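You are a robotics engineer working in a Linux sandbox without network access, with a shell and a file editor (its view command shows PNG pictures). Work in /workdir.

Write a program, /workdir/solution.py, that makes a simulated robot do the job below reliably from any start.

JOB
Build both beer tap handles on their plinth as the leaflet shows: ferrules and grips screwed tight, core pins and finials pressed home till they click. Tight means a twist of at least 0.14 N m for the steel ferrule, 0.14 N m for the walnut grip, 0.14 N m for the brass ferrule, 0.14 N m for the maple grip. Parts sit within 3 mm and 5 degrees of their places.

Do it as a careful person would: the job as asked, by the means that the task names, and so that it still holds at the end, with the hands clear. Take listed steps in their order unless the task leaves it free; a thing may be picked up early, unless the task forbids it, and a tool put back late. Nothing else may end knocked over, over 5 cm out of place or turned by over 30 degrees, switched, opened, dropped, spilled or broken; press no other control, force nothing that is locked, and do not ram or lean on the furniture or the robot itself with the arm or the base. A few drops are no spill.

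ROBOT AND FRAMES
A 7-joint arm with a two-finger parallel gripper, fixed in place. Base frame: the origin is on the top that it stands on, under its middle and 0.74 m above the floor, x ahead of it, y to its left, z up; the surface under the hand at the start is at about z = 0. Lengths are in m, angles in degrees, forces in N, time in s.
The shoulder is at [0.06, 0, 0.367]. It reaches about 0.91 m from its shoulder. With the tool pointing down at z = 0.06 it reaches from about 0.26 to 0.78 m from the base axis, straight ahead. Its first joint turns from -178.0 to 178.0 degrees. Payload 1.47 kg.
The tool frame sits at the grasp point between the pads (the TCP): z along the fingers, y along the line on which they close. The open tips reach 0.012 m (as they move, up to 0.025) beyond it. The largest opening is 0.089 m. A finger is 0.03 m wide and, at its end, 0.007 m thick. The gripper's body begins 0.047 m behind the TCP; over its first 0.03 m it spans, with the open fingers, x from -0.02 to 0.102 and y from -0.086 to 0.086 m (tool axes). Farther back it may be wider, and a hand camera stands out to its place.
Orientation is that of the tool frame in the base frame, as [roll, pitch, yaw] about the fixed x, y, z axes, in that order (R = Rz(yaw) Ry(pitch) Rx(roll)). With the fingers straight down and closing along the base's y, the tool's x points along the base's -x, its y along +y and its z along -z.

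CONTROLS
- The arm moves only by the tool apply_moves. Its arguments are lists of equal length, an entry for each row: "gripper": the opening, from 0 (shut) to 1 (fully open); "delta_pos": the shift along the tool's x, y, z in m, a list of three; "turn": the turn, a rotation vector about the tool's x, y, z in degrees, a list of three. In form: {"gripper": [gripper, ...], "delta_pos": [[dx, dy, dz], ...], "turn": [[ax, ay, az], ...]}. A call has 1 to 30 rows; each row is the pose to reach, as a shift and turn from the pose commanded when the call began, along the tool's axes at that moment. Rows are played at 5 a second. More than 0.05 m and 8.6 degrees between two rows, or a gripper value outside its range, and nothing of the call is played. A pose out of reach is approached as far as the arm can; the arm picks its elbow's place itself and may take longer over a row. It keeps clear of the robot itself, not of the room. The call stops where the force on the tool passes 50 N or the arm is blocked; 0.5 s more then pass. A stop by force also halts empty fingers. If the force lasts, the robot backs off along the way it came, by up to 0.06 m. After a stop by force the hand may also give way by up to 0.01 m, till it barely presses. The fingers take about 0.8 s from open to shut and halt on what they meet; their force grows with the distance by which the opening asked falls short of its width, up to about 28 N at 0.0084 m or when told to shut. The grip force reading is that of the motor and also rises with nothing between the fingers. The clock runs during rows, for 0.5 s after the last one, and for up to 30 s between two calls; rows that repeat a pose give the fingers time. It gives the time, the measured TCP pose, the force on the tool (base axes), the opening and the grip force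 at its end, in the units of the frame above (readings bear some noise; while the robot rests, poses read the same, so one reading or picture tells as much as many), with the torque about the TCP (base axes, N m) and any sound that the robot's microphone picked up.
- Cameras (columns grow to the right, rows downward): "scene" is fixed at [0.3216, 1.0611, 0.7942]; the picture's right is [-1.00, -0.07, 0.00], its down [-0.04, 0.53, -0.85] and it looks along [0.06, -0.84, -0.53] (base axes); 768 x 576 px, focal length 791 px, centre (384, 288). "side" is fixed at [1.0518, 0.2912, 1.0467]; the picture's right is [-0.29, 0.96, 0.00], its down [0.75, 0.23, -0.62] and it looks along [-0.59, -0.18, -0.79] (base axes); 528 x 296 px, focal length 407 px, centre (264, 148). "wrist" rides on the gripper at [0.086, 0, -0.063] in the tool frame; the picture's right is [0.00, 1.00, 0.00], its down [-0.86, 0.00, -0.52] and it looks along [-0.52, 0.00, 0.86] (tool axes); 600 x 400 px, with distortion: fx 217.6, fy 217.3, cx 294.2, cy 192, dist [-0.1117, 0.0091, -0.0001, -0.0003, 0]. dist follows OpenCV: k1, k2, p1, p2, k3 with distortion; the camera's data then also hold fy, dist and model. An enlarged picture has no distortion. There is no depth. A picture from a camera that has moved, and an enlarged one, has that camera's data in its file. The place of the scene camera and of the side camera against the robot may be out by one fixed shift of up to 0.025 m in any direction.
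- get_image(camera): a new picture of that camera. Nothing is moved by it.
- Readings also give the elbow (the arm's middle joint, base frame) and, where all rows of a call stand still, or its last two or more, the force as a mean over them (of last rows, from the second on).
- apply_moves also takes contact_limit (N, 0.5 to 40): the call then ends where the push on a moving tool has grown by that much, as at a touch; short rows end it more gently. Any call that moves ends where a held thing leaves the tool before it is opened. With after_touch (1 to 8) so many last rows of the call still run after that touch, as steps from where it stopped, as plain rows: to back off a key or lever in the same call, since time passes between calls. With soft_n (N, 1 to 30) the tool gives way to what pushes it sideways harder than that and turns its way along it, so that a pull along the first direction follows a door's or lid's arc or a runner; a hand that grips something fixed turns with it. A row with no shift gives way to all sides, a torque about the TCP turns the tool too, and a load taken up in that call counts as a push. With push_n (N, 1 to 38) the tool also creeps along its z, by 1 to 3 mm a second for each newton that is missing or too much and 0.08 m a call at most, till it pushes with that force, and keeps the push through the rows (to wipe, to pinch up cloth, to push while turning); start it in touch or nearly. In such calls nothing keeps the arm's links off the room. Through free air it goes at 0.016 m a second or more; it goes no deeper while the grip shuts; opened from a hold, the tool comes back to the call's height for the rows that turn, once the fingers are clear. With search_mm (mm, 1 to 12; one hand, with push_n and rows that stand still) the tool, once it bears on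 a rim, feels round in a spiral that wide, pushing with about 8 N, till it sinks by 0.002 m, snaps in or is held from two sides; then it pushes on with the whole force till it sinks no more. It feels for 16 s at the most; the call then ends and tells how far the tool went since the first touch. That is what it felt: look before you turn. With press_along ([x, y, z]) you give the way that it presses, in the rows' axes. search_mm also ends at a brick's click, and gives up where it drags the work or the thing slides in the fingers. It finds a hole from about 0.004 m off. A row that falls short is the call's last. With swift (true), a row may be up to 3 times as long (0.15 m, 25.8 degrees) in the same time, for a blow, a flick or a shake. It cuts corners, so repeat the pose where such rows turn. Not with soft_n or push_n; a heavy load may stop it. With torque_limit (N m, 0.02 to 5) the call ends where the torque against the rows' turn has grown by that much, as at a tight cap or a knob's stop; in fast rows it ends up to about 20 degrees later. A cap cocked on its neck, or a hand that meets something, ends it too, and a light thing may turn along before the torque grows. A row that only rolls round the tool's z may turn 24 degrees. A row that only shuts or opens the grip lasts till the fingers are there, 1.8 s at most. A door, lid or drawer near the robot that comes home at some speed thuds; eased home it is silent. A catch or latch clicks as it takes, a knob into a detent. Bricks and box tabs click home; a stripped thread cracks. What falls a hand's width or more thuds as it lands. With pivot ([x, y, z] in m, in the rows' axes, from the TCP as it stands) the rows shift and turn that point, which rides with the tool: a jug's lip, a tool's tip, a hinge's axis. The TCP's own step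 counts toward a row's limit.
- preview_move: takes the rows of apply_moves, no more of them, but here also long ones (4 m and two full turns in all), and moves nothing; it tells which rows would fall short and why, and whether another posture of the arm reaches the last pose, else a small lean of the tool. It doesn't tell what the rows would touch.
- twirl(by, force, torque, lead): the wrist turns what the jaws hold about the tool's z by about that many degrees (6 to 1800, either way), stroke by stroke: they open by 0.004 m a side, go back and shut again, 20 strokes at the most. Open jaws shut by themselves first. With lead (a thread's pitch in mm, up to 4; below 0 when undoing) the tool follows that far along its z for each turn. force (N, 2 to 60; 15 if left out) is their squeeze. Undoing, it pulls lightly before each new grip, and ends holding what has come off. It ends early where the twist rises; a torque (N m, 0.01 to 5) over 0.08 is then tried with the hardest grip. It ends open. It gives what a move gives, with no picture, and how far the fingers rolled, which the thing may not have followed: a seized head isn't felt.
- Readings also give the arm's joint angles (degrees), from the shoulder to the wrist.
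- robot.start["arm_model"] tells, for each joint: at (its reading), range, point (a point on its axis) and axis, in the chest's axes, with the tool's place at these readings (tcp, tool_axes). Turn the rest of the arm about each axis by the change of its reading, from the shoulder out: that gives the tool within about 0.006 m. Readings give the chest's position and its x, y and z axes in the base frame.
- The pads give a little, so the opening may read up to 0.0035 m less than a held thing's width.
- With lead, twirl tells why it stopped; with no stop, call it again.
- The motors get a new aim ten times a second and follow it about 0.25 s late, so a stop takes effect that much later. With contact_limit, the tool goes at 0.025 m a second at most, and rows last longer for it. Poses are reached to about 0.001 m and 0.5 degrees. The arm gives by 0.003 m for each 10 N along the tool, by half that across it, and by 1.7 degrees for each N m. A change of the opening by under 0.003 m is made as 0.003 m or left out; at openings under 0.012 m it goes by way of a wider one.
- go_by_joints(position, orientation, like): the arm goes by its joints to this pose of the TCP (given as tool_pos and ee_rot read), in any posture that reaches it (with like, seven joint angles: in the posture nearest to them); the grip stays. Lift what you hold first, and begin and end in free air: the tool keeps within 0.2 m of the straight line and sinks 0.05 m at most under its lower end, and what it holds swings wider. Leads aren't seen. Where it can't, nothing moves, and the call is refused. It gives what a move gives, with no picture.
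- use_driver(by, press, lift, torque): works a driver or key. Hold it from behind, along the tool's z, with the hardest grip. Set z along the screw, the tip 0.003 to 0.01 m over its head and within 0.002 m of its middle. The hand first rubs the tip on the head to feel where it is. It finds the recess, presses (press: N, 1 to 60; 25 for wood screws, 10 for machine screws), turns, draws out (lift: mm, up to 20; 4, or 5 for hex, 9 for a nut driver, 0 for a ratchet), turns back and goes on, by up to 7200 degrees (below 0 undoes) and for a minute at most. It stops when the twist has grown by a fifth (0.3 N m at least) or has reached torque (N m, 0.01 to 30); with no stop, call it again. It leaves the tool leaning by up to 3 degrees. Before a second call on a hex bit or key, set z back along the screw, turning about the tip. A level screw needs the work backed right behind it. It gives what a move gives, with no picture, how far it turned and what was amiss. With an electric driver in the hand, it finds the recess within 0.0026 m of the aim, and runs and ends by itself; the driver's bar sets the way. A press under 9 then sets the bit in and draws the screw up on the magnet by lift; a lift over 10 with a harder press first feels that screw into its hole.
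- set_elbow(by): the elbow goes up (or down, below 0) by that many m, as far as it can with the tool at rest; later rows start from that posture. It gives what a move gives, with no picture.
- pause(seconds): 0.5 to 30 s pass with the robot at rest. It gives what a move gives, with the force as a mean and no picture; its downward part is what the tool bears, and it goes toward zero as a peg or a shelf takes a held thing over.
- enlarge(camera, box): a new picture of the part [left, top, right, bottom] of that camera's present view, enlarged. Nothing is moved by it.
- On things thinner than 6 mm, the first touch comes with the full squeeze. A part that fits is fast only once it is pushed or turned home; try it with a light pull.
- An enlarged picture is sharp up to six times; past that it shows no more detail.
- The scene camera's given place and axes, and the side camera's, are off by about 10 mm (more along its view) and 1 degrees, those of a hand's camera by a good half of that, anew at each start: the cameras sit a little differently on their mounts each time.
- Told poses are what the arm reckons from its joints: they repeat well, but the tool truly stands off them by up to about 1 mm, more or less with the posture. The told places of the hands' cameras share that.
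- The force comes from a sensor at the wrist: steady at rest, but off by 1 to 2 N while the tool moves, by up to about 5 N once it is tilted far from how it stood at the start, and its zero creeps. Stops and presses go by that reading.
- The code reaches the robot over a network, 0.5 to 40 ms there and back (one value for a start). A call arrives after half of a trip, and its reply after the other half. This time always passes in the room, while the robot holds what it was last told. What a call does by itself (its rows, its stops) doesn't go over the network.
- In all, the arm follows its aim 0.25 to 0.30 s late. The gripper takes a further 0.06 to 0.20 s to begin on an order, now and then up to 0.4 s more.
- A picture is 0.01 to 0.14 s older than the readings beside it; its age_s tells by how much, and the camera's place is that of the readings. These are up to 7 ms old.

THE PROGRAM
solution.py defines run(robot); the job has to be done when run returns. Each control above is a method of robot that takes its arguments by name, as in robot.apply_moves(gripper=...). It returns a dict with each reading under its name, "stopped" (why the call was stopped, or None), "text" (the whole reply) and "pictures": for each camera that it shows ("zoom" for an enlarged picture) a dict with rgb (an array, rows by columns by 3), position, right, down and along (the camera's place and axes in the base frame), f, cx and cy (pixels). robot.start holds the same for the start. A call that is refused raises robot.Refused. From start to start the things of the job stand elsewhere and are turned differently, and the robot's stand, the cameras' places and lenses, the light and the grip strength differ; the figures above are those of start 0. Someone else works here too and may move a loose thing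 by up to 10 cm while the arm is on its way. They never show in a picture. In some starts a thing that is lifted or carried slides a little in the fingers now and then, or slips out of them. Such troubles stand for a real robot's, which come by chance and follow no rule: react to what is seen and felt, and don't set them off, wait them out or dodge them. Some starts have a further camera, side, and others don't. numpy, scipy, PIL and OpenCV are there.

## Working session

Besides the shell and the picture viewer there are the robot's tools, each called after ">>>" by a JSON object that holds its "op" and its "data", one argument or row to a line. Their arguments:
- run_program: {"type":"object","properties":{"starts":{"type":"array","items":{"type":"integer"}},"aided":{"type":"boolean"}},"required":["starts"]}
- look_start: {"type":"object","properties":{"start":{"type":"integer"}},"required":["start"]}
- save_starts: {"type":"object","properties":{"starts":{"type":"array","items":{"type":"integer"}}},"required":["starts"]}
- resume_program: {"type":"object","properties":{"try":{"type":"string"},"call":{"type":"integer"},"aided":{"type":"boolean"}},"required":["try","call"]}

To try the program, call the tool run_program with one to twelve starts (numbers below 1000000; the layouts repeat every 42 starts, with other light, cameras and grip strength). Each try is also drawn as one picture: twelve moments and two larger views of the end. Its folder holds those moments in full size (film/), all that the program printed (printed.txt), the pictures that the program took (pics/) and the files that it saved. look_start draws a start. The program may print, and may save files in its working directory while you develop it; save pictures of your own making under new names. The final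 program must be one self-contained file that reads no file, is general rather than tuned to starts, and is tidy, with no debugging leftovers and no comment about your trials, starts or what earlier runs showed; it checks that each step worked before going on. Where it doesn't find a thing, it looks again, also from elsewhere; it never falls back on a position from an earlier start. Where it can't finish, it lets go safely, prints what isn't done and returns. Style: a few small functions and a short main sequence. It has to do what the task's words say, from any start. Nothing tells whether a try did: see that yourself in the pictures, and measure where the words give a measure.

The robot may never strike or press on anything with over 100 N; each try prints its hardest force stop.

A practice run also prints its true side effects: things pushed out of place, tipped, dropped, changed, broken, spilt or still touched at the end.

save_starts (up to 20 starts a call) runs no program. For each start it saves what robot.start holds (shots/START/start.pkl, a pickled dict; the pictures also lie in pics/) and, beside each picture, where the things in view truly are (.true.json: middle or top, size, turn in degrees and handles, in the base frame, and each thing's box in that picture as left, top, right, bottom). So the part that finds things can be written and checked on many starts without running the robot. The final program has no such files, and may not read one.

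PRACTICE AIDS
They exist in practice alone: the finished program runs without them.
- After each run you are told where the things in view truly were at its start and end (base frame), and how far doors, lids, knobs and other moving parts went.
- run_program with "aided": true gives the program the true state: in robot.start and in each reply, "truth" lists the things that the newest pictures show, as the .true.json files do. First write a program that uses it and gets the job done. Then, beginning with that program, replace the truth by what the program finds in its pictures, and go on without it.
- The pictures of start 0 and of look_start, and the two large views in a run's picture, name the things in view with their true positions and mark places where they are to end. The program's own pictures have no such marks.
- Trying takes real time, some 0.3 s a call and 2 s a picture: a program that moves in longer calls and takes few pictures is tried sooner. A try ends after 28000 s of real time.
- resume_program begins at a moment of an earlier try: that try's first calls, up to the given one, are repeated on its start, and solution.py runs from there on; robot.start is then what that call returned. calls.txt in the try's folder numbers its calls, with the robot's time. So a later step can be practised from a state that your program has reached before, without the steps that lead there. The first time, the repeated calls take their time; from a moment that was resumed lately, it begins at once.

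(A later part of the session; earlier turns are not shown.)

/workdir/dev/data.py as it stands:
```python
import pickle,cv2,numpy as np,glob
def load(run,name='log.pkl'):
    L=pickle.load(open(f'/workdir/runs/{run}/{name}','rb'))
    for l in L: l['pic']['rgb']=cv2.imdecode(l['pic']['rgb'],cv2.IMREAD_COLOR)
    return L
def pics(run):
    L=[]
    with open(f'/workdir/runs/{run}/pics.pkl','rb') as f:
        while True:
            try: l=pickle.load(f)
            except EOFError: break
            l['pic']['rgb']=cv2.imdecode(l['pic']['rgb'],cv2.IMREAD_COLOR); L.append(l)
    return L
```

```bash
cd /workdir && cat src/i_parts.py dev/lib.py dev/trace.py dev/p4.py dev/truth.py
```

```text
# ---------------------------------------------------------------- finding the parts

TUMBLING, STANDING = np.eye(6), np.eye(6)[3:]


def axes_round(tilts, step):
    """Rotations whose z has one of these tilts, about step degrees apart."""
    return np.array([frame_along(turn(Z, bearing) @ turn(Y, tilt) @ Z) for tilt in tilts
                     for bearing in np.linspace(0, 360, max(1, round(360 / step * np.sin(np.radians(tilt)))), False)])


def top_heights(job, points):
    """How high the bench, a rack or the plinth is at each point."""
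    heights = np.zeros(len(points))
    for name, top in (("steel rack", 0.0135), ("brass rack", 0.0135), ("plinth", 0.022)):
        heights[job.things[name].covers(points * [1, 1, 0] + 0.01 * Z)] = top
    return heights


def resting_places(job, point, reach, step):
    """Places within reach of a point, at all heights at which a part may rest or lean there."""
    flat = grid(span(reach, step), span(reach, step), [0]) + point * [1, 1, 0]
    tops = top_heights(job, point + grid(span(reach + 0.025, 0.01), span(reach + 0.025, 0.01), [0]))
    return np.concatenate([flat + z * Z for z in np.linspace(tops.min(), tops.max(), round(np.ptp(tops) / 0.007) + 1)])


def hole_seen(thing, views):
    """The attitude that lays the hole in the part's foot on a dark spot in the pictures, or None."""
    rotations = axes_round(range(60, 181, 8), 8)
    rings = np.multiply.outer([0.003, 0.0072], level(np.arange(0, 360, 30))) - thing.shape.length / 2 * Z
    points = thing.place + np.einsum("rij,abj->rabi", rotations, rings)
    total = np.zeros(len(rotations))
    for view in views:
        light, dark = np.quantile(view.read(view.tones, view.project(points))[..., 0], [0.75, 0.25], axis=2)
        total += (angle(rotations[:, :, 2], thing.place - view.eye) < 75) * (dark[:, 1] - light[:, 0] - 0.1)
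    return rotations[total.argmax()] if total.max() > 0.25 else None


def measured(name, views, place, rotation, freedom):
    """The part fitted near this pose; a search in fine steps gets the fit off gleams and shadows."""
    thing = Thing(name, PARTS[name].shape, place, rotation, freedom)
    fit([thing], views, [3, 3, 2, 2])
    places = thing.place - thing.shape.rest(thing.rotation) * Z + grid(*[span(0.004, 0.001)] * 2, span(0.003, 0.0015))
    thing.place = best_poses(thing.shape, views, [thing.rotation], places, 0.7 * MM)[0][1]
    fit([thing], views, [2, 2, 1.5, 1.5, 1, 1])
    return thing


def pose_from(job, name, views, point, reach, guesses=6):
    """The likeliest pose of a part that rests within reach of the point, in any attitude; upright if in doubt."""
    shape = PARTS[name].shape
    tilts = (0, 22, 45, 68, 90, 112, 135, 158, 180)[:1 if shape is BALL else 5 if shape.two_faced else 9]
    rotations, places = axes_round(tilts, min(15, 0.7 / shape.length)), resting_places(job, point, reach, 0.002)
    scores = search(shape, views, rotations, places, 1.3 * MM, 50)
    poses = [(places[j] + shape.rest(rotation) * Z, rotation) for j, rotation in zip(scores.argmax(1), rotations)]
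    upright = measured(name, views, *poses[0], STANDING)
    if shape is BALL:
        rotation = hole_seen(upright, views)
        return upright if rotation is None else measured(name, views, upright.place, rotation, TUMBLING)
    best, things = scores.max(1), []
    while len(things) < guesses and best.max() > 0.7 * scores.max():
        i = best.argmax()
        best[angle(rotations[:, :, 2], rotations[i, :, 2]) < 21] = -1
        things.append(measured(name, views, *poses[i], TUMBLING))
    other = max(things + [upright], key=lambda thing: thing.evidence)
    return other if other.evidence > upright.evidence + 8 + 0.1 * abs(upright.evidence) else upright


def colour_misfit(name, tones):
    """How unlike the part these tones (lightness against the surroundings, and colour) are; 1 is about normal."""
    colour = PARTS[name].colour
    return np.sum(((tones - colour) / np.r_[0.35, 0.06 + 0.12 * norm(colour[1:]) * np.ones(2)]) ** 2, axis=-1)


def merit(job, thing, views):
    """How well both outline and colour fit."""
    ring, tones = level(np.arange(0, 360, 20))[:, :2], []
    for view in views:
        pixel, size = view.project(thing.place), view.pixel_size(thing.place)
        inner, outer = (np.median(view.read(view.tones, pixel + ring * radius / size), axis=0)
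                        for radius in (min(0.008, thing.shape.radius / 2 + 0.001), 0.03))
        tones.append(inner - job.grey - [outer[0], 0, 0])
    return thing.score - 0.03 * colour_misfit(thing.name, np.median(tones, axis=0))


def open_ground(job, points):
    """Which points are on the bench and not taken up by the studs, the leaflet, the robot or a known part."""
    flat = points * [1, 1, 0]
    x, y, _ = ((flat - job.things["plinth"].place) @ job.things["plinth"].rotation).T
    free = (np.hypot(abs(x) - STUD_OFFSET, y) > 0.022) & (x < 0.52) & (y > -0.41) & (y < 0.32)
    free &= (norm(flat, axis=1) > 0.11) & ~job.things["leaflet foot"].covers(flat + MM * Z)
    for thing in (job.things[name] for name in PARTS if name in job.things):
        ends = thing.at(np.outer([-1, 1], Z) * max(thing.shape.length / 2 - 0.012, 0))
        free &= segment_distance(flat, *ends * [1, 1, 0]) > thing.shape.radius + 0.006
    return free


def median_of_seen(values):
    """The median over the first axis, of those values that are not nan."""
    middle = np.maximum(np.isfinite(values).sum(0, keepdims=True) - 1, 0) // 2
    return np.nan_to_num(np.take_along_axis(np.sort(values, axis=0), middle, axis=0)[0])


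class Survey:
    """Maps of a piece of the bench: its tones, and how surely something small stands at each point.

    A thing has edges that run all ways, and unlike a shadow it hides a different piece of the top from each view.
    """

    def __init__(self, job, views, middle, reach):
        steps = [span(half, 0.004) for half in reach]
        self.job, self.views, self.sheet = job, views, [len(row) for row in steps]
        self.points = middle * [1, 1, 0] + grid(*steps, [0]) @ job.things["plinth"].rotation.T
        self.points[:, 2] = top_heights(job, self.points)
        seen = np.array([self.sample(view) for view in views])
        looks = median_of_seen(seen)
        parallax = np.nansum(abs(seen[..., 4] - looks[:, 4]), axis=0) / (np.isfinite(seen[..., 4]).sum(0) + 0.5)
        self.tones, self.blob = looks[:, :3], looks[:, 3] * np.minimum(self.smooth(parallax) / 0.04, 1) ** 2

    def smooth(self, values):
        return ndimage.gaussian_filter(values.reshape(self.sheet), 1.5).ravel()

    def sample(self, view):
        """For each point: three tones and the curved edges just above it, and the fine detail right at it."""
        size = view.eye[2] / view.f
        fine, middling, coarse = (functools.partial(cv2.GaussianBlur, ksize=(0, 0), sigmaX=width / size)
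                                  for width in (0.002, 0.008, 0.025))
        clear = view.crests * norm(view.crests, axis=2, keepdims=True)
        curved = (middling(norm(clear, axis=2)) - norm(middling(clear), axis=2)) * np.float32(MM / size)
        tones, light = fine(view.tones), view.tones[..., 0]
        detail = view.read(tones[..., 0] - middling(light), view.project(self.points))
        tones[..., 0] -= coarse(light)
        pixels = view.project(self.points + 0.016 * Z)
        values = np.column_stack([view.read(np.dstack([tones, curved]), pixels), detail])
        return np.where(view.shows(pixels, 8)[:, None], values, np.float32("nan"))

    def spots(self, name, count=10):
        """Places where the part may be, the likeliest first."""
        shape, found = PARTS[name].shape, []
        tilts = (0,) if shape is BALL else (90,) if shape is PIN else (0, 90) if shape is GRIP else (0, 45, 90)
        values = self.blob * open_ground(self.job, self.points)
        values *= self.smooth(np.exp(-colour_misfit(name, self.tones - self.job.grey) / 4))
        highest = values.max()
        while len(found) < count and values.max() > 0.1 * highest:
            peak, height = self.points[values.argmax()], values.max() / highest
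            values[norm(self.points - peak, axis=1) < 0.025] = 0
            views = [view for view in self.views if view.shows(view.project(peak), 20)]
            views = sorted(views, key=lambda view: angle(view.eye - peak, Z))[:5]
            places = resting_places(self.job, peak, max(0.009, shape.length / 2 - 0.006), 0.003)
            scores = search(shape, views, axes_round(tilts, min(30, 1 / shape.length)), places, 2 * MM, 40).max(0)
            found.append((scores.max() + 0.1 * np.log(height), places[scores.argmax()] + 0.015 * Z))
        return [spot for _, spot in sorted(found, key=lambda pair: -pair[0])]
import sys,glob,os; sys.path[:0]=['/workdir','/workdir/dev']
exec(compile(''.join(open(f).read() for f in sorted(glob.glob('/workdir/src/[a-z]_*.py'))),'/workdir/v/all.py','exec'))
open('/workdir/v/all.py','w').write(''.join(open(f).read() for f in sorted(glob.glob('/workdir/src/[a-z]_*.py'))))
from data import load,pics
from mont import mont
import pickle,time
np.set_printoptions(precision=4,suppress=True,linewidth=200)
def mkviews(L,mount,tags):
    V=[]
    for l in L:
        if l['tag'] in tags and 'dist' not in l['pic']:
            v=View(l['pic'],mount); v.rgb=l['pic']['rgb']; v.l=l; V.append(v)
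    return V
def draw(v,things,slip=np.zeros(2),s=2,crop=None,txt=''):
    im=cv2.resize(v.rgb[...,::-1],None,fx=s,fy=s,interpolation=cv2.INTER_CUBIC)
    for t in things:
        p,n,sil=v.outline(t.shape,t.rotation,t.place)
        for (x,y),q in zip((v.project(p)+slip*v.f+.5)*s-.5,sil):
            if abs(x)<1e4 and abs(y)<1e4: cv2.circle(im,(int(x*8),int(y*8)),8 if s>1.2 else 4,(0,255,0) if q else (255,0,255),-1,cv2.LINE_AA,3)
    if crop:
        c=(v.project(things[0].place)+.5)*s; h=crop/v.pixel_size(things[0].place)*s
        im=cv2.warpAffine(im,np.array([[200/h,0,200-c[0]*200/h],[0,200/h,200-c[1]*200/h]]),(400,400))
    cv2.putText(im,txt,(4,16),0,.55,(0,255,255),1,cv2.LINE_AA)
    return im
RUNS=['013_start5','015_start15','015_start27']+[f'016_start{i}' for i in (0,1,6,7,13,21,28,29)]
def state(run): return pickle.load(open(f'/workdir/runs/{run}/state.pkl','rb'))
SH={'steel ferrule':FERRULE,'brass ferrule':FERRULE,'walnut grip':GRIP,'maple grip':GRIP,'steel core pin':PIN,'brass core pin':PIN,'red collar':WIDE_COLLAR,'black collar':WIDE_COLLAR,'white collar':SLIM_COLLAR,'blue collar':SLIM_COLLAR,'wooden barrel':BARREL,'wooden hop cone':HOP_CONE,'steel finial':BALL,'brass finial':ACORN}

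TN={'steel pin':'steel core pin','brass pin':'brass core pin','barrel':'wooden barrel','hop cone':'wooden hop cone'}
tn=lambda n:TN.get(n,n)
class FakeJob(Job):
    def __init__(s,things):
        s.held=None; s.grey=np.zeros(3); s.built=[]
        sh={'stand':STAND,'plinth':PLINTH,'steel rack':RACK,'brass rack':RACK,'leaflet':LEAFLET,'leaflet foot':LEAFLET_FOOT}
        s.things={n:Thing(n,sh[n] if n in sh else PARTS[n].shape,*v) for n,v in things.items()}


# ---- dev only: log calls and pictures
import pickle, time, os
_LOG=open('log.txt','w'); _PICS=[]; _TAG=['']; _TRUTH={}; _N=[0]; _T0=time.process_time()
def say(*a): print(*a,file=_LOG,flush=True)
class Spy:
    def __init__(s,r): s.r=r; s.start=r.start; s.Refused=r.Refused; s.note(r.start)
    def note(s,r):
        for t in r.get('truth') or []: _TRUTH[t['name']]=t
    def __getattr__(s,c):
        def f(**k):
            _N[0]+=1
            try: r=getattr(s.r,c)(**k)
            except s.Refused as e: say(_N[0],c,'REFUSED',e); raise
            s.note(r)
            extra=[l for l in r['text'].split('\n') if l.split(':')[0] not in("joints allow a turn about the tool's z of",'stops so far','clock','tool_pos','ee_rot','force','ft_torque','grip_width','grasp_force','joint angles','elbow','chest position','chest axes') and not l.startswith('truth')]
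            extra=' ; '.join(extra).replace('the force on the tool changed by as much as was asked','contact').split('; the commanded')[0][:300]
            if c=='enlarge':
                pic=r['pictures']['zoom']; rec=dict(tag=_TAG[0],n=_N[0],pic=dict(pic,rgb=cv2.imencode('.png',pic['rgb'])[1]),state={a:b for a,b in s.last.items() if a in('tool_pos','ee_rot','grip_width')},truth=r.get('truth'))
                with open('pics.pkl','ab') as fh: pickle.dump(rec,fh)
                say(_N[0],'enlarge',_TAG[0])
            elif c=='preview_move':
                if r.get('would fall short') or _N[0]<8: say(_N[0],c,{a:b for a,b in r.items() if a not in('text','truth')})
            else:
                s.last=r
                say(_N[0],c.replace('apply_moves','mv%d'%len(k.get('gripper',[]))),{a:b for a,b in k.items() if a not in('gripper','delta_pos','turn')} or '','t',r['clock'],r['tool_pos'],r['ee_rot'],'F',r['force'],'Tz',r['ft_torque'][2],'q',np.round(r['joint angles']).astype(int).tolist(),'w',r['grip_width'],'|',extra)
            return r
        return f
def run(robot):
    robot=Spy(robot); job=Job(robot); T=dict(_TRUTH)
    _TAG[0]='plinth'; over,views=find_plinth(job); find_fixtures(job,over+views)
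    _TAG[0]='calib'; calibrate(job,views)
    _TAG[0]='survey'; V=survey_views(job); find_fixtures(job,V); del V
    for n,t in job.things.items(): say('FIX',n,t.place.round(4),round(heading(t.rotation[:,0]),1),round(t.score,2))
    say('MOUNT',job.arm.mount.round(4))
    rng=np.random.default_rng(1)
    for n,t in sorted(_TRUTH.items(),key=lambda k:polar(np.array(k[1]['centre']))[0]):
        if 'rack' in n or 'leaf' in n: continue
        _TAG[0]=n
        try: look(job,np.array(t['centre'])+rng.normal(0,.002,3),.06 if 'pin' not in n else .08)
        except Trouble as e: say('TROUBLE',n,e)
    pickle.dump(dict(mount=job.arm.mount,truth=_TRUTH,things={n:(t.place,t.rotation) for n,t in job.things.items()}),open('state.pkl','wb'))
    import resource; say('MEM',resource.getrusage(0).ru_maxrss); say('CPU',time.process_time()-_T0)
import json,glob,numpy as np
def T(i):
    d={}
    for f in glob.glob(f'/workdir/shots/{i%42}/pics/*.true.json')+glob.glob(f'/workdir/shots/{i%42+42}/pics/*.true.json'):
        for t in json.load(open(f))['things']: d[t['name']]=t
    return d
```

View /workdir/start0/pics/000_scene.png

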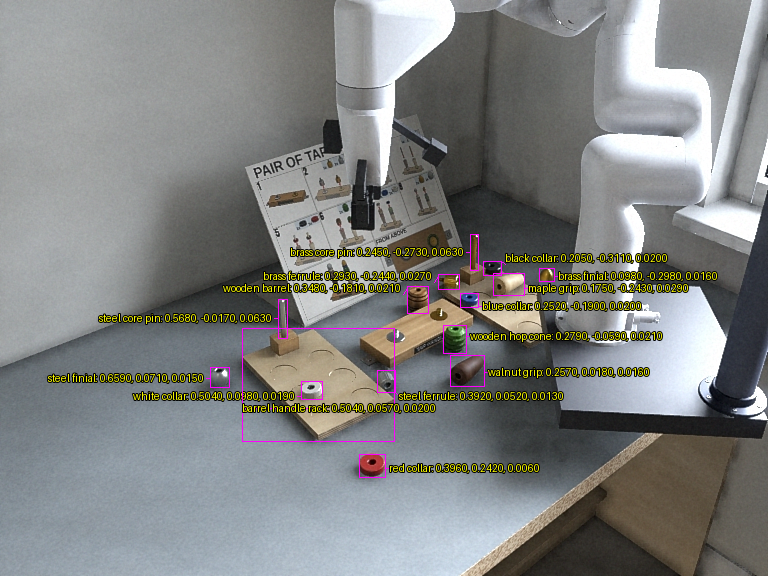

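```bash
cd /workdir && cat dev/x.py dev/x1.py dev/x2.py dev/data.py mont.py; ls runs/012_start9 runs/016_start0; cut -c1-260 runs/012_start9/log.txt | tail -70
```

```text
import pickle, time
class Ex(Arm):
    def __init__(s,robot):
        robot.start['pictures']={'wrist':dict(f=217.6,cx=294.2,cy=192,dist=[-.1117,.0091],rgb=np.zeros((400,600,3))),'scene':SC}
        super().__init__(robot); s.f=open('log.txt','w'); s.log=[]; s.n=0
    def say(s,*a): print(*a,file=s.f,flush=True)
    def call(s,c,**k):
        r=super().call(c,**k); s.n+=1
        t=r['text']; extra=[l for l in t.split('\n') if l.split(':')[0] not in("joints allow a turn about the tool's z of",'stops so far','clock','tool_pos','ee_rot','force','ft_torque','grip_width','grasp_force','joint angles','elbow','chest position','chest axes') and not l.startswith('truth')]
        s.say(s.n,c,{a:b for a,b in k.items() if a not in('gripper','delta_pos','turn')},'t',r['clock'],r['tool_pos'],r['ee_rot'],'F',r['force'],'T',r['ft_torque'],'q',np.round(r['joint angles']).astype(int).tolist(),'w',r['grip_width'],r['grasp_force'],'|',' ; '.join(extra)[:600])
        return r
    def go(s,p,R,h=.2):
        p=np.array(p,float)
        if s.place[2]<h: s.move(s.place*[1,1,0]+h*Z)
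        s.follow(arc(s.pose,(p*[1,1,0]+max(h,p[2])*Z,R))); s.move(p,R)
    def snap(s,tag,point=None,half=.05,names=()):
        pic=s.picture(s.place if point is None else np.array(point),half); s.n+=1
        s.log.append(dict(tag=tag,cam='wrist',pic=dict(pic,rgb=cv2.imencode('.png',pic['rgb'])[1]),p=s.place,R=s.rotation,w=s.width))
        pickle.dump(s.log,open('log.pkl','wb'))
    def scene(s,tag,point,half=.07,names=()):
        c=SC
        d=np.array(point)-c['position']; z=d@c['along']; u,v=c['cx']+c['f']*d@c['right']/z,c['cy']+c['f']*d@c['down']/z; h=max(48,c['f']*half/z)
        r=s.robot.enlarge(camera='scene',box=[u-h*4/3,v-h,u+h*4/3,v+h]); s.n+=1
        cv2.imwrite(f's_{tag}.png',r['pictures']['zoom']['rgb'][...,::-1])
        for t in r.get('truth',[]):
            if t['name'] in names: s.say('   TRUTH',tag,t['name'],t['centre'],t['foot_top_z'],'tilt',t['tilt'],'yaw',t['yaw'])
def tip(w): return 0.012+np.sqrt(0.055**2-(0.035465-(0.0888-w)/2)**2)-0.042039
STEEL=np.array([.4154,-.0178,0]); BRASS=np.array([.3418,-.0912,0])
SC={k:np.array(v) for k,v in {'position': [0.4628, 0.7396, 0.6565], 'right': [-0.9829, 0.1842, 0.0], 'down': [0.1131, 0.6036, -0.7892], 'along': [-0.1454, -0.7757, -0.6141], 'f': 744.6, 'cx': 384.0, 'cy': 288.0}.items()}
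def take(a,c,tipz,w,yaw=0,extra=.016):
    c=np.array([*c[:2],0]); R=down(polar(c)[0]+yaw); a.opening=w+extra
    a.go(c+(tipz+tip(w)+.05)*Z,R,.26); a.move(c+(tipz+tip(w))*Z,contact_limit=5); a.grip(0)
    a.move(a.place+.05*Z,step=.01)
def put(a,tag,N,drop,top,yaw=0,off=(0,0),n=5):
    "drop: TCP height over the part's foot"
    P=STEEL+[.0007+off[0],off[1],0]; R=down(polar(P)[0]+yaw)
    a.go(P+(top+.006+drop)*Z,R,.29); a.snap(tag,P+top*Z)
    a.move(a.place-.016*Z,step=.002,contact_limit=3); a.scene(tag+'1',P+top*Z,names=N)
    a.follow([a.pose]*2,push_n=n,search_mm=4); a.scene(tag+'2',P+top*Z,names=N)
def run(robot):
    a=Ex(robot); a.opening=0
    R=down(45)
    for P,name in(((STEEL+BRASS)/2,'plinth'),(STEEL,'stud')):
        a.go(P+.075*Z,R); a.move(P+.03*Z,contact_limit=3); a.call('pause',seconds=.5); a.say(name,a.place[2]-.0247); a.move(P+.08*Z)
    # stand the ferrule up
    c=np.array([.301,.132,.013]); ax=level(9); foot=c-.0185*ax; t=-22
    R=down(9,t); w=.026
    low=.002+.015*np.sin(np.radians(-t))+tip(w)*np.cos(np.radians(t))
    p=foot+.016*ax+.0*Z; p=p-R[:,2]*(low-p[2])/np.cos(np.radians(t))
    a.opening=.045; a.go(p-.05*R[:,2],R); a.snap('pre',c); a.move(p,contact_limit=5); a.grip(0); a.snap('held',c)
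    loc=(foot-a.place)@a.rotation; a.say('foot in tool',loc)
    a.move(a.place+.1*Z); a.snap('held2',a.place)
    S=np.array([.40,.28,0]); R=down(polar(S)[0],90+t)
    a.go(S+.03*Z-R@loc,R); a.scene('air',S+.03*Z,names=['steel ferrule'])
    a.move(S-.003*Z-R@loc,contact_limit=3); a.call('pause',seconds=.5); a.scene('down',S+.03*Z,names=['steel ferrule'])
    a.move(a.place+.001*Z); a.grip(.04); a.scene('rel',S+.03*Z,names=['steel ferrule'])
    a.move(a.place-.04*a.rotation[:,2]); R=down(polar(S)[0]); a.opening=.045
    a.go(S+.08*Z,R); a.snap('pre2',S+.015*Z); a.move(S+(.006+tip(.026))*Z,contact_limit=5); a.grip(0); a.snap('held3',S+.015*Z)
    R=down(polar(STEEL)[0]); a.go(STEEL+(.048+.006+tip(.026))*Z,R); a.snap('over',STEEL+.04*Z); a.scene('over',STEEL+.05*Z,names=['steel ferrule'])
    a.move(a.place-.03*Z,contact_limit=3); a.call('pause',seconds=.5);a.scene('touch',STEEL+.05*Z,names=['steel ferrule'])
def run(robot):
    a=Ex(robot); a.opening=0; N=['steel core pin']
    a.follow([a.pose]*3,push_n=1); a.grip(.03); a.scene('a',STEEL+.13*Z,names=N)
    a.move(a.place+.08*Z)
    def thread(tag,N,drop,low):
        P=STEEL+[.0007,0,0]; R=down(polar(P)[0])
        a.go(P+(.196+drop)*Z,R,.29); a.snap(tag,P+.19*Z)
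        a.move(a.place-.02*Z,step=.002,contact_limit=2.5); a.scene(tag+'1',P+.19*Z,names=N)
        if a.state['stopped']: a.follow([a.pose]*2,push_n=3,search_mm=4); a.scene(tag+'2',P+.19*Z,names=N)
        a.move(a.place*[1,1,0]+(low+drop)*Z,step=.004,contact_limit=4); a.scene(tag+'3',P+.16*Z,names=N)
        a.grip(a.width+.012); a.move(a.place*[1,1,0]+.26*Z);  a.scene(tag+'4',P+.16*Z,names=N)
    take(a,[.622,.19],.002,.036); thread('b',['red collar'],.002+tip(.036),.124)
    take(a,[.367,.117],.012,.040); thread('c',['wooden barrel'],.012+tip(.04),.120)
    take(a,[.523,.136],.016,.032); thread('d',['white collar'],.002+tip(.032),.162)
    N=['steel finial','steel core pin']
    take(a,[.504,.276],.004,.030); put(a,'e',N,.004+tip(.03),.19)
    a.follow([a.pose]*8,push_n=20); a.scene('f',STEEL+.19*Z,names=N)
    a.follow([a.pose]*3,push_n=1); a.grip(.045);a.move(a.place+.08*Z); a.scene('g',STEEL+.16*Z,names=N+['red collar','white collar','wooden barrel'])
import pickle,cv2,numpy as np,glob
def load(run,name='log.pkl'):
    L=pickle.load(open(f'/workdir/runs/{run}/{name}','rb'))
    for l in L: l['pic']['rgb']=cv2.imdecode(l['pic']['rgb'],cv2.IMREAD_COLOR)
    return L
def pics(run):
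    L=[]
    with open(f'/workdir/runs/{run}/pics.pkl','rb') as f:
        while True:
            try: l=pickle.load(f)
            except EOFError: break
            l['pic']['rgb']=cv2.imdecode(l['pic']['rgb'],cv2.IMREAD_COLOR); L.append(l)
    return L
import sys,cv2,numpy as np
def mont(ims,cols,out,scale=1):
    h=max(i.shape[0] for i in ims); w=max(i.shape[1] for i in ims)
    rows=-(-len(ims)//cols)
    M=np.zeros((rows*h,cols*w,3),np.uint8)
    for k,i in enumerate(ims):
        M[k//cols*h:k//cols*h+i.shape[0],k%cols*w:k%cols*w+i.shape[1]]=i
    if scale!=1: M=cv2.resize(M,None,fx=scale,fy=scale,interpolation=cv2.INTER_AREA if scale<1 else cv2.INTER_CUBIC)
    cv2.imwrite(out,M)
if __name__=='__main__':
    mont([cv2.imread(f) for f in sys.argv[4:]],int(sys.argv[2]),sys.argv[1],float(sys.argv[3]))
runs/012_start9:
calls.txt
film
film.png
log.pkl
log.txt
pics
printed.txt
s_a.png
s_b1.png
s_b3.png
s_b4.png
s_c1.png
s_c3.png
s_c4.png
s_d1.png
s_d2.png
s_d3.png
s_d4.png
s_e1.png
s_e2.png
s_f.png
s_g.png
solution.py

runs/016_start0:
calls.txt
film
film.png
log.txt
pics
pics.pkl
printed.txt
ref.pkl
scene.pkl
solution.py
state.pkl
9 apply_moves {} t 349.1 [0.6222, 0.1904, 0.077] [-179.9, -0.1, 18.7] F [-0.4, -0.1, 0.5] T [0.01, -0.06, -0.01] q [38, 47, -22, 96, 24, 42, -15] w 0.0354 28.0 | 
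10 apply_moves {} t 350.9 [0.6224, 0.1889, 0.2898] [-179.9, 0.0, 18.7] F [-1.0, -0.2, 0.2] T [0.02, -0.13, 0.0] q [42, 29, -30, 89, 15, 67, -10] w 0.0354 28.1 | 
11 apply_moves {} t 353.3 [0.4166, -0.0174, 0.2888] [-179.6, 0.1, -2.6] F [0.0, -0.1, 0.2] T [0.01, 0.02, 0.0] q [37, -24, -37, 142, -16, 58, 13] w 0.0347 27.9 | 
12 apply_moves {} t 354.2 [0.4158, -0.0179, 0.2228] [179.8, 0.1, -3.1] F [-0.2, 0.1, 0.1] T [-0.01, -0.02, 0.0] q [37, -16, -40, 148, -15, 45, 12] w 0.0347 28.3 | 
14 apply_moves {'contact_limit': 2.5} t 356.8 [0.4167, -0.0178, 0.2027] [179.8, 0.1, -3.1] F [-0.1, -0.5, 0.2] T [0.06, -0.01, 0.0] q [38, -12, -42, 150, -13, 40, 10] w 0.0347 28.1 | 
   TRUTH b1 red collar [0.416, -0.018, 0.182] [0.176, 0.188] tilt 0 yaw 101.0
16 apply_moves {'contact_limit': 4} t 360.2 [0.417, -0.0181, 0.1504] [179.8, 0.0, -3.1] F [0.0, -0.1, 0.0] T [0.0, 0.01, 0.0] q [41, -1, -44, 152, -2, 29, 2] w 0.0347 27.7 | 
   TRUTH b3 red collar [0.416, -0.018, 0.13] [0.124, 0.136] tilt 0 yaw 101.0
18 apply_moves {} t 361.7 [0.4169, -0.0181, 0.1503] [179.8, 0.0, -3.1] F [0.2, -0.1, 0.1] T [0.01, 0.04, 0.0] q [41, -1, -44, 152, -2, 29, 2] w 0.0473 0.2 | mean force: [0.04, -0.1, 0.1]
19 apply_moves {} t 362.8 [0.4161, -0.0183, 0.2606] [179.8, -0.2, -3.1] F [-0.1, -0.2, 0.1] T [0.02, -0.01, -0.01] q [38, -22, -39, 145, -17, 53, 14] w 0.0473 0.1 | 
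   TRUTH b4 red collar [0.417, -0.018, 0.116] [0.11, 0.122] tilt 0 yaw 102.0
21 apply_moves {} t 364.4 [0.3668, 0.1173, 0.2596] [-180.0, 0.2, 21.1] F [-0.3, -0.4, 0.1] T [0.05, -0.04, -0.01] q [50, -26, -28, 150, -15, 54, 12] w 0.0561 0.0 | 
22 apply_moves {} t 366.2 [0.3674, 0.1169, 0.0858] [179.9, 0.0, 20.7] F [0.1, -0.3, 0.3] T [0.04, 0.02, 0.0] q [52, 11, -27, 157, 20, 14, -14] w 0.0561 0.1 | 
23 apply_moves {'contact_limit': 5} t 368.8 [0.3669, 0.1176, 0.0352] [179.9, 0.0, 20.7] F [0.2, 0.1, 0.4] T [-0.02, 0.04, 0.0] q [39, 23, -10, 153, 39, 6, -29] w 0.0561 0.0 | 
24 apply_moves {} t 369.9 [0.367, 0.1176, 0.0355] [-180.0, 0.0, 20.7] F [-0.2, -0.2, 0.6] T [0.04, -0.02, 0.0] q [39, 23, -9, 153, 39, 6, -29] w 0.0388 27.7 | mean force: [-0.21, -0.02, 0.64]
25 apply_moves {} t 371.5 [0.3672, 0.1171, 0.0859] [179.9, -0.1, 20.7] F [0.1, -0.4, 0.2] T [0.05, 0.02, 0.0] q [54, 11, -29, 157, 21, 14, -15] w 0.0388 28.4 | 
26 apply_moves {} t 373.3 [0.3665, 0.1164, 0.289] [-179.8, 0.0, 20.7] F [-0.2, -0.4, -0.4] T [0.06, -0.03, 0.0] q [55, -30, -32, 147, -17, 60, 15] w 0.0388 28.4 | 
27 apply_moves {} t 375.4 [0.4169, -0.0167, 0.2911] [179.7, -0.1, -2.7] F [-0.4, 0.2, 0.1] T [-0.03, -0.05, 0.0] q [43, -26, -42, 142, -20, 60, 17] w 0.0388 27.7 | 
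28 apply_moves {} t 376.4 [0.4163, -0.0176, 0.2315] [-179.8, -0.2, -2.8] F [-0.2, -0.2, -0.4] T [0.02, -0.02, 0.0] q [45, -20, -48, 148, -20, 48, 15] w 0.0388 27.9 | 
30 apply_moves {'contact_limit': 2.5} t 379.8 [0.4162, -0.0183, 0.2117] [-179.7, -0.3, -2.8] F [-0.3, 0.4, -0.3] T [-0.01, -0.06, -0.01] q [46, -17, -50, 149, -18, 43, 14] w 0.0388 27.9 | 
   TRUTH c1 wooden barrel [0.416, -0.018, 0.197] [0.176, 0.218] tilt 0 yaw -146.0
32 apply_moves {'contact_limit': 4} t 383.5 [0.416, -0.0184, 0.1578] [-179.7, -0.3, -2.8] F [-0.2, 0.2, 0.7] T [-0.01, -0.06, 0.0] q [52, -4, -56, 152, -6, 30, 4] w 0.0388 27.8 | stopped in row 14: the force on the tool changed by as much as was asked; the com
   TRUTH c3 wooden barrel [0.416, -0.018, 0.143] [0.122, 0.165] tilt 0 yaw -146.0
34 apply_moves {} t 384.7 [0.4159, -0.0184, 0.1578] [-179.7, -0.3, -2.8] F [-0.1, 0.1, -0.1] T [-0.02, -0.02, 0.0] q [52, -4, -56, 152, -6, 30, 4] w 0.0507 0.0 | mean force: [-0.21, 0.11, 0.14]
35 apply_moves {} t 385.9 [0.4157, -0.0188, 0.2597] [-179.7, -0.5, -2.8] F [0.2, 0.2, 0.2] T [-0.04, 0.03, -0.01] q [42, -24, -44, 146, -20, 53, 16] w 0.0507 0.0 | 
   TRUTH c4 wooden barrel [0.416, -0.018, 0.143] [0.122, 0.164] tilt 0 yaw -146.0
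37 apply_moves {} t 387.3 [0.4156, -0.0186, 0.2605] [-179.8, -0.4, -2.8] F [0.0, -0.3, 0.1] T [0.04, 0.0, -0.01] q [43, -24, -44, 146, -20, 53, 16] w 0.0476 0.0 | 
38 apply_moves {} t 389.8 [0.5239, 0.1354, 0.2593] [-180.0, 0.5, 16.3] F [-0.1, 0.1, 0.0] T [-0.02, -0.01, 0.0] q [56, 10, -42, 120, 8, 54, -6] w 0.0476 0.1 | 
39 apply_moves {} t 392.2 [0.524, 0.137, 0.0908] [-180.0, -0.1, 16.2] F [-0.5, 0.1, 0.1] T [-0.02, -0.06, 0.0] q [49, 32, -32, 124, 31, 32, -22] w 0.0476 0.1 | 
40 apply_moves {'contact_limit': 5} t 394.8 [0.5228, 0.1359, 0.0403] [-180.0, -0.1, 16.2] F [-0.1, -0.3, 0.1] T [0.04, -0.01, 0.0] q [44, 39, -25, 122, 37, 26, -26] w 0.0476 0.1 | 
41 apply_moves {} t 395.9 [0.5227, 0.1358, 0.0403] [-180.0, -0.1, 16.2] F [-0.1, -0.2, -0.2] T [0.02, -0.01, 0.01] q [44, 39, -25, 122, 37, 26, -26] w 0.0316 28.0 | mean force: [-0.13, -0.23, 0.09]
42 apply_moves {} t 397.7 [0.5226, 0.1362, 0.0907] [-180.0, -0.1, 16.2] F [0.1, -0.1, -0.1] T [0.01, 0.02, 0.0] q [48, 31, -31, 124, 30, 32, -21] w 0.0316 27.7 | 
43 apply_moves {} t 399.2 [0.522, 0.1359, 0.2899] [-180.0, -0.2, 16.2] F [-0.5, -0.4, 0.4] T [0.05, -0.07, -0.01] q [60, 6, -45, 118, 5, 58, -4] w 0.0316 27.5 | 
44 apply_moves {} t 401.1 [0.417, -0.0186, 0.2898] [-180.0, 0.1, -2.9] F [0.3, 0.3, 0.2] T [-0.05, 0.03, -0.01] q [45, -27, -45, 142, -22, 60, 18] w 0.0316 28.0 | 
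45 apply_moves {} t 402.1 [0.416, -0.0178, 0.2227] [-179.9, 0.0, -3.2] F [0.1, -0.4, 0.2] T [0.04, 0.01, 0.0] q [48, -20, -52, 148, -21, 46, 16] w 0.0316 27.6 | 
47 apply_moves {'contact_limit': 2.5} t 404.0 [0.4159, -0.0172, 0.214] [-179.9, 0.0, -3.0] F [0.0, -0.3, -0.1] T [0.03, -0.01, 0.0] q [49, -18, -52, 149, -20, 44, 16] w 0.0316 27.9 | stopped in row 7: the force on the tool changed by as much as was asked; the 
   TRUTH d1 white collar [0.416, -0.017, 0.194] [0.188, 0.2] tilt 0 yaw -147.0
49 apply_moves {'push_n': 3, 'search_mm': 4} t 425.0 [0.4163, -0.0217, 0.1905] [-179.7, -0.3, -2.7] F [1.8, 2.1, 2.0] T [0.11, -0.07, 0.0] q [49, -13, -54, 150, -16, 38, 11] w 0.0313 27.4 | mean force: [-0.08, -0.26, 2.54] ; the tool went since the first touch
   TRUTH d2 white collar [0.416, -0.022, 0.171] [0.165, 0.177] tilt 1 yaw -141.0
51 apply_moves {'contact_limit': 4} t 426.1 [0.4157, -0.0214, 0.1902] [-179.7, -0.5, -2.8] F [1.4, 0.6, 0.8] T [0.03, -0.05, 0.0] q [48, -13, -54, 151, -17, 38, 12] w 0.0313 28.1 | stopped in row 1: the force on the tool changed by as much as was asked; the co
   TRUTH d3 white collar [0.415, -0.021, 0.171] [0.164, 0.177] tilt 1 yaw -140.0
53 apply_moves {} t 427.4 [0.4145, -0.0219, 0.1902] [179.9, 0.1, -2.8] F [0.2, -0.3, 0.6] T [0.04, 0.03, 0.0] q [48, -13, -53, 150, -17, 38, 12] w 0.0432 0.0 | mean force: [0.45, 0.16, 0.54]
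54 apply_moves {} t 428.5 [0.4139, -0.0225, 0.2599] [180.0, -0.2, -2.8] F [0.1, -0.4, 0.1] T [0.05, 0.01, 0.0] q [43, -24, -45, 146, -21, 54, 16] w 0.0432 0.0 | 
   TRUTH d4 white collar [0.416, -0.02, 0.17] [0.164, 0.176] tilt 0 yaw -137.0
56 apply_moves {} t 429.9 [0.4139, -0.0225, 0.26] [180.0, -0.2, -2.8] F [0.3, 0.1, 0.1] T [-0.02, 0.05, -0.01] q [43, -24, -45, 146, -21, 54, 16] w 0.0462 0.0 | 
57 apply_moves {} t 433.2 [0.5046, 0.2754, 0.2601] [-179.8, 0.3, 31.7] F [0.0, -0.3, 0.1] T [0.04, -0.01, 0.0] q [65, 17, -36, 110, 12, 57, -9] w 0.0462 0.0 | 
58 apply_moves {} t 435.6 [0.5052, 0.277, 0.0778] [179.9, -0.1, 32.1] F [0.1, -0.5, 0.4] T [0.06, 0.02, 0.0] q [57, 38, -25, 114, 28, 34, -19] w 0.0462 0.0 | 
59 apply_moves {'contact_limit': 5} t 438.1 [0.5034, 0.2761, 0.029] [179.9, -0.1, 32.2] F [0.0, -0.2, 0.0] T [0.03, -0.01, 0.0] q [55, 44, -22, 113, 32, 29, -22] w 0.0462 0.0 | 
60 apply_moves {} t 439.3 [0.5032, 0.276, 0.0288] [179.9, -0.1, 32.2] F [0.1, -0.4, 0.4] T [0.04, 0.0, 0.0] q [55, 44, -22, 113, 32, 29, -22] w 0.0289 28.2 | mean force: [0.02, -0.04, 0.33]
61 apply_moves {} t 441.0 [0.5031, 0.2763, 0.0792] [179.9, -0.1, 32.2] F [-0.1, -0.1, -1.1] T [0.01, -0.02, 0.0] q [58, 37, -26, 115, 28, 34, -19] w 0.0289 28.3 | 
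62 apply_moves {} t 442.8 [0.5025, 0.2757, 0.2897] [179.9, 0.0, 32.1] F [0.3, -0.3, -1.0] T [0.05, 0.05, 0.0] q [66, 14, -37, 109, 10, 60, -7] w 0.0289 27.7 | 
63 apply_moves {} t 445.1 [0.4159, -0.0183, 0.2884] [-179.9, -0.1, -2.9] F [0.1, 0.1, -0.5] T [0.0, 0.04, 0.0] q [45, -28, -45, 142, -22, 60, 18] w 0.0289 28.1 | 
64 apply_moves {} t 446.1 [0.4168, -0.0177, 0.2251] [-180.0, 0.0, -3.0] F [-0.3, -0.2, -0.4] T [0.03, -0.03, 0.0] q [48, -20, -51, 148, -21, 47, 16] w 0.0289 28.1 | 
66 apply_moves {'contact_limit': 3} t 447.7 [0.417, -0.0171, 0.2192] [-180.0, 0.0, -3.0] F [-0.2, 0.0, 0.4] T [-0.03, -0.02, 0.0] q [49, -19, -52, 148, -21, 45, 16] w 0.0289 27.9 | stopped in row 5: the force on the tool changed by as much as was asked; the co
   TRUTH e1 steel core pin [0.416, -0.019, 0.142] [0.092, 0.191] tilt 1 yaw 54.0
   TRUTH e1 steel finial [0.418, -0.017, 0.205] [0.19, 0.22] tilt 0 yaw -88.0
68 apply_moves {'push_n': 5, 'search_mm': 4} t 459.1 [0.4184, -0.0206, 0.207] [-179.2, 0.5, -3.0] F [-0.8, 0.6, 1.0] T [-0.03, -0.02, -0.01] q [49, -16, -54, 148, -17, 43, 12] w 0.0289 27.8 | mean force: [-0.2, 0.45, 3.66] ; the tool went since the first touch
   TRUTH e2 steel core pin [0.418, -0.019, 0.141] [0.092, 0.191] tilt 2 yaw 58.0
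   TRUTH e2 steel finial [0.419, -0.02, 0.193] [0.178, 0.207] tilt 1 yaw -88.0
70 apply_moves {'push_n': 20} t 461.4 [0.4213, -0.0203, 0.2049] [-179.1, -0.1, -2.9] F [-3.9, 1.2, 18.8] T [0.0, 0.06, -0.02] q [50, -15, -54, 148, -17, 41, 12] w 0.0289 28.0 | mean force: [-2.98, 0.92, 16.55] ; heard: snap
   TRUTH f steel core pin [0.419, -0.019, 0.141] [0.092, 0.19] tilt 4 yaw 58.0
   TRUTH f steel finial [0.422, -0.02, 0.191] [0.175, 0.207] tilt 4 yaw -87.0
72 apply_moves {'push_n': 1} t 462.6 [0.4184, -0.0207, 0.2053] [-179.1, 0.2, -2.9] F [-0.4, 0.5, -1.6] T [-0.02, -0.13, 0.0] q [49, -15, -54, 149, -17, 42, 12] w 0.0289 27.7 | mean force: [-0.47, 0.87, 2.8]
73 apply_moves {} t 463.7 [0.4184, -0.0206, 0.2053] [-179.1, 0.2, -2.9] F [-0.1, 0.1, 0.1] T [-0.02, -0.02, 0.0] q [49, -15, -54, 149, -17, 42, 12] w 0.0449 0.1 | mean force: [-0.35, 0.03, -0.18]
74 apply_moves {} t 464.7 [0.4185, -0.0207, 0.2856] [-179.1, 0.0, -3.0] F [-0.1, 0.0, 0.2] T [0.0, -0.01, 0.0] q [44, -26, -44, 142, -20, 59, 16] w 0.0449 0.0 | 
   TRUTH g red collar [0.417, -0.018, 0.116] [0.11, 0.122] tilt 0 yaw 108.0
   TRUTH g white collar [0.418, -0.019, 0.17] [0.164, 0.176] tilt 0 yaw -138.0
   TRUTH g wooden barrel [0.417, -0.019, 0.143] [0.122, 0.164] tilt 0 yaw -126.0
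   TRUTH g steel core pin [0.417, -0.019, 0.141] [0.092, 0.191] tilt 2 yaw 58.0
   TRUTH g steel finial [0.418, -0.02, 0.191] [0.176, 0.206] tilt 2 yaw -87.0
```

```bash
cd /workdir && for r in 008 009 010 011; do echo == $r; cut -c1-420 runs/${r}_start9/log.txt | grep -v "TRUTH.*xx" | grep -n -i "twirl\|push_n\|torque\|snap\|pause\|stopped\|TRUTH" | sed 's/ q \[[^]]*\]//' | cut -c1-400 | head -40; done
```

```text
== 008
3:3 apply_moves {'contact_limit': 3} t 7.8 [0.3782, -0.0543, 0.0463] [179.9, -0.1, 45.0] F [-0.2, 0.8, 1.7] T [-0.05, 0.04, 0.01] w 0.0 22.7 | joints allow a turn about the tool's z of: [280.0, -170.0] ; stopped in row 2: the force on the tool changed by as much as was asked; the commanded pose now lies on the row's line, as far along as the tool got
4:4 pause {'seconds': 0.5} t 8.8 [0.3782, -0.0543, 0.0463] [179.9, -0.1, 45.0] F [-0.4, 0.3, 0.7] T [-0.06, 0.01, 0.0] w 0.0 23.1 | mean force: [-0.39, 0.23, 0.95]
10:9 apply_moves {'contact_limit': 3} t 15.2 [0.4146, -0.0181, 0.0615] [-179.9, 0.1, 45.0] F [0.2, 0.4, 0.1] T [-0.04, 0.01, 0.0] w 0.0 22.7 | joints allow a turn about the tool's z of: [270.0, -180.0] ; stops so far: 1, the hardest at 50 N ; stopped in row 1: the force on the tool passed its limit at 50 N (the readings are from after the stop); the commanded pose is now the measured one
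11:10 pause {'seconds': 0.5} t 16.2 [0.4144, -0.0181, 0.0615] [-179.9, 0.1, 45.0] F [0.3, 0.4, 0.0] T [-0.07, 0.03, 0.0] w 0.0 22.8 | mean force: [0.14, 0.2, 0.18] ; stops so far: 1, the hardest at 50 N
24:   TRUTH air steel ferrule [0.401, 0.28, 0.049] [0.03, 0.068] tilt 1 yaw -134.0
25:25 apply_moves {'contact_limit': 3} t 37.6 [0.3873, 0.2688, 0.0232] [179.2, -68.3, 40.0] F [3.3, 0.7, 0.7] T [0.01, 0.21, 0.28] w 0.0255 27.7 | joints allow a turn about the tool's z of: [130.0, -10.0] ; stops so far: 1, the hardest at 50 N ; stopped in row 1: the force on the tool changed by as much as was asked; the commanded pose now lies on the row's line, as far along as the tool got
26:26 pause {'seconds': 0.5} t 38.6 [0.3873, 0.2688, 0.0233] [179.2, -68.3, 40.0] F [3.6, 0.5, 0.6] T [0.01, 0.2, 0.29] w 0.0255 28.2 | mean force: [3.53, 0.63, 0.48] ; stops so far: 1, the hardest at 50 N
27:   TRUTH down steel ferrule [0.4, 0.28, 0.02] [0.001, 0.038] tilt 1 yaw -134.0
30:   TRUTH rel steel ferrule [0.401, 0.28, 0.019] [0.0, 0.037] tilt 0 yaw -133.0
40:   TRUTH over steel ferrule [0.416, -0.018, 0.066] [0.047, 0.084] tilt 0 yaw -169.0
41:44 apply_moves {'contact_limit': 3} t 58.7 [0.4161, -0.0179, 0.0601] [-180.0, 0.0, -2.8] F [0.2, 0.2, 0.8] T [0.03, -0.01, 0.02] w 0.0252 27.3 | joints allow a turn about the tool's z of: [60.0, -350.0] ; stops so far: 1, the hardest at 50 N ; stopped in row 1: the force on the tool changed by as much as was asked; the commanded pose now lies on the row's line, as far along as the tool got
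42:45 pause {'seconds': 0.5} t 59.7 [0.4161, -0.0179, 0.0601] [-180.0, -0.1, -2.8] F [2.4, -0.4, -0.3] T [0.04, -0.04, 0.01] w 0.0252 27.7 | mean force: [1.66, 0.01, -0.01] ; stops so far: 1, the hardest at 50 N
43:   TRUTH touch steel ferrule [0.416, -0.018, 0.048] [0.029, 0.066] tilt 0 yaw -169.0
== 009
1:1 apply_moves {'push_n': 5, 'search_mm': 3} t 64.8 [0.4164, -0.0177, 0.06] [179.9, 0.4, -3.0] F [0.0, 0.0, 0.6] T [-0.03, 0.05, 0.0] w 0.0252 28.1 | mean force: [0.79, 0.15, 4.35] ; the tool went since the first touch: [0.0002, 0.0, 0.0] ; stopped in row 2: it sank and bears again, or is held from two sides; the commanded pose is now the measured one
2:   TRUTH 0 steel ferrule [0.416, -0.018, 0.048] [0.029, 0.066] tilt 0 yaw -169.0
3:3 twirl {'by': 360, 'force': 15, 'torque': 0.2, 'lead': 1.5} t 92.3 [0.4166, -0.0178, 0.0583] [-179.6, 0.5, -3.2] F [-0.2, 0.0, -0.1] T [-0.01, -0.04, 0.0] w 0.0388 0.1 | mean force: [-0.09, -0.12, -0.14] ; fingers rolled: 360.0 ; strokes: 3
4:   TRUTH 1 steel ferrule [0.416, -0.018, 0.046] [0.027, 0.064] tilt 0 yaw -169.0
5:5 twirl {'by': 1800, 'force': 15, 'torque': 0.2, 'lead': 1.5} t 149.4 [0.4169, -0.0177, 0.0554] [-179.3, 0.4, 58.1] F [-0.3, 0.2, 0.2] T [-0.04, -0.04, 0.01] w 0.0388 0.1 | mean force: [-0.16, 0.04, 0.05] ; fingers rolled: 708.0 ; strokes: 6 ; stopped: the twist at the wrist rose to the torque asked for
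6:   TRUTH 20 steel ferrule [0.416, -0.018, 0.043] [0.024, 0.061] tilt 0 yaw -167.0
== 010
2:2 pause {'seconds': 1} t 152.2 [0.4171, -0.0176, 0.0555] [-179.4, 0.4, 58.0] F [-0.5, 0.0, 0.3] T [0.01, -0.06, -0.02] w 0.0252 27.2 | mean force: [-0.36, 0.14, 0.21]
3:TRUTH [(-167.0, [0.024, 0.061])]
5:TRUTH [(-168.0, [0.024, 0.061])]
9:TRUTH [(-169.0, [0.024, 0.061])]
13:TRUTH [(-169.0, [0.024, 0.061])]
17:TRUTH [(-169.0, [0.024, 0.061])]
21:TRUTH [(-169.0, [0.024, 0.061])]
23:TRUTH [(-169.0, [0.024, 0.061])]
36:TRUTH [(-152.0, [0.024, 0.061])]
== 011
12:13 pause {'seconds': 0.5} t 176.7 [0.3888, 0.2874, 0.0659] [179.7, -73.3, -30.2] F [4.0, -4.1, 0.6] T [0.26, 0.29, 0.27] w 0.0333 27.7 | mean force: [4.04, -3.98, 0.56]
13:   TRUTH a_air walnut grip [0.4, 0.28, 0.05] [0.019, 0.082] tilt 1 yaw 143.0
14:15 apply_moves {'contact_limit': 3} t 179.0 [0.3887, 0.287, 0.0465] [179.8, -73.3, -30.3] F [4.5, -3.4, 1.4] T [0.23, 0.29, 0.15] w 0.0333 27.3 | stopped in row 8: the force on the tool changed by as much as was asked; the commanded pose now lies on the row's line, as far along as the tool got
15:   TRUTH a_down walnut grip [0.4, 0.28, 0.031] [0.0, 0.062] tilt 1 yaw 143.0
17:   TRUTH a_rel walnut grip [0.4, 0.28, 0.031] [0.0, 0.062] tilt 0 yaw 143.0
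28:30 apply_moves {'contact_limit': 3} t 201.1 [0.4165, -0.0172, 0.1191] [179.9, -0.1, -2.7] F [-0.4, -0.1, -0.2] T [0.01, -0.05, 0.01] w 0.0326 28.1 | stopped in row 6: the force on the tool changed by as much as was asked; the commanded pose now lies on the row's line, as far along as the tool got
29:   TRUTH b_grip1 walnut grip [0.417, -0.017, 0.091] [0.06, 0.122] tilt 0 yaw 101.0
30:32 apply_moves {'push_n': 5, 'search_mm': 4} t 208.0 [0.4156, -0.0178, 0.113] [-179.9, -0.3, -3.0] F [1.0, 1.1, 0.1] T [0.02, -0.03, 0.01] w 0.0326 27.6 | mean force: [-1.22, 0.75, 4.06] ; the tool went since the first touch: [-0.0003, -0.0001, 0.0] ; stopped in row 2: it sank and bears again, or is held from two sides; the commanded pose is now the measured one
31:   TRUTH b_grip2 walnut grip [0.416, -0.018, 0.084] [0.053, 0.115] tilt 0 yaw 101.0
32:34 twirl {'by': 1800, 'force': 15, 'torque': 0.22, 'lead': 1.4} t 273.5 [0.4164, -0.0179, 0.1103] [179.9, -0.7, 156.0] F [-0.1, -0.2, -0.1] T [0.02, -0.01, -0.01] w 0.0483 0.2 | mean force: [-0.06, -0.1, -0.06] ; fingers rolled: 1100.0 ; strokes: 7
33:   TRUTH c0 walnut grip [0.416, -0.018, 0.081] [0.05, 0.112] tilt 0 yaw 81.0
34:36 twirl {'by': 1800, 'force': 15, 'torque': 0.22, 'lead': 1.4} t 309.6 [0.4167, -0.018, 0.1089] [179.5, 0.1, -124.3] F [-0.3, -0.1, 0.0] T [0.0, -0.04, 0.0] w 0.049 0.1 | mean force: [-0.27, 0.03, 0.01] ; fingers rolled: 308.0 ; strokes: 4 ; stopped: the twist at the wrist rose to the torque asked for
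35:   TRUTH c1 walnut grip [0.416, -0.018, 0.079] [0.048, 0.11] tilt 0 yaw 102.0
45:48 apply_moves {'contact_limit': 3} t 327.9 [0.4166, -0.0181, 0.2034] [-180.0, 0.0, -3.1] F [-0.3, 0.0, -0.5] T [0.02, -0.05, 0.0] w 0.0099 28.0 | stopped in row 7: the force on the tool changed by as much as was asked; the commanded pose now lies on the row's line, as far along as the tool got
46:   TRUTH d_pin1 steel core pin [0.416, -0.018, 0.157] [0.108, 0.206] tilt 0 yaw 38.0
47:50 apply_moves {'push_n': 5, 'search_mm': 4} t 334.0 [0.4149, -0.0183, 0.1932] [-180.0, 0.0, -3.1] F [0.2, 0.4, 0.7] T [0.05, -0.09, 0.0] w 0.0099 27.5 | mean force: [-0.14, 0.27, 3.51] ; the tool went since the first touch: [-0.0021, -0.0002, -0.0057] ; stopped in row 2: it sank and bears again, or is held from two sides; the commanded pose is now the measured one
48:   TRUTH d_pin2 steel core pin [0.415, -0.018, 0.147] [0.098, 0.196] tilt 1 yaw 37.0
49:52 apply_moves {'push_n': 20} t 336.2 [0.4194, -0.0184, 0.1869] [-179.8, -0.5, -3.1] F [-2.1, 1.1, 19.4] T [0.02, 0.03, 0.0] w 0.0099 28.2 | mean force: [-1.02, 0.56, 14.23] ; heard: snap
50:   TRUTH e steel core pin [0.418, -0.018, 0.141] [0.092, 0.19] tilt 2 yaw 35.0
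```

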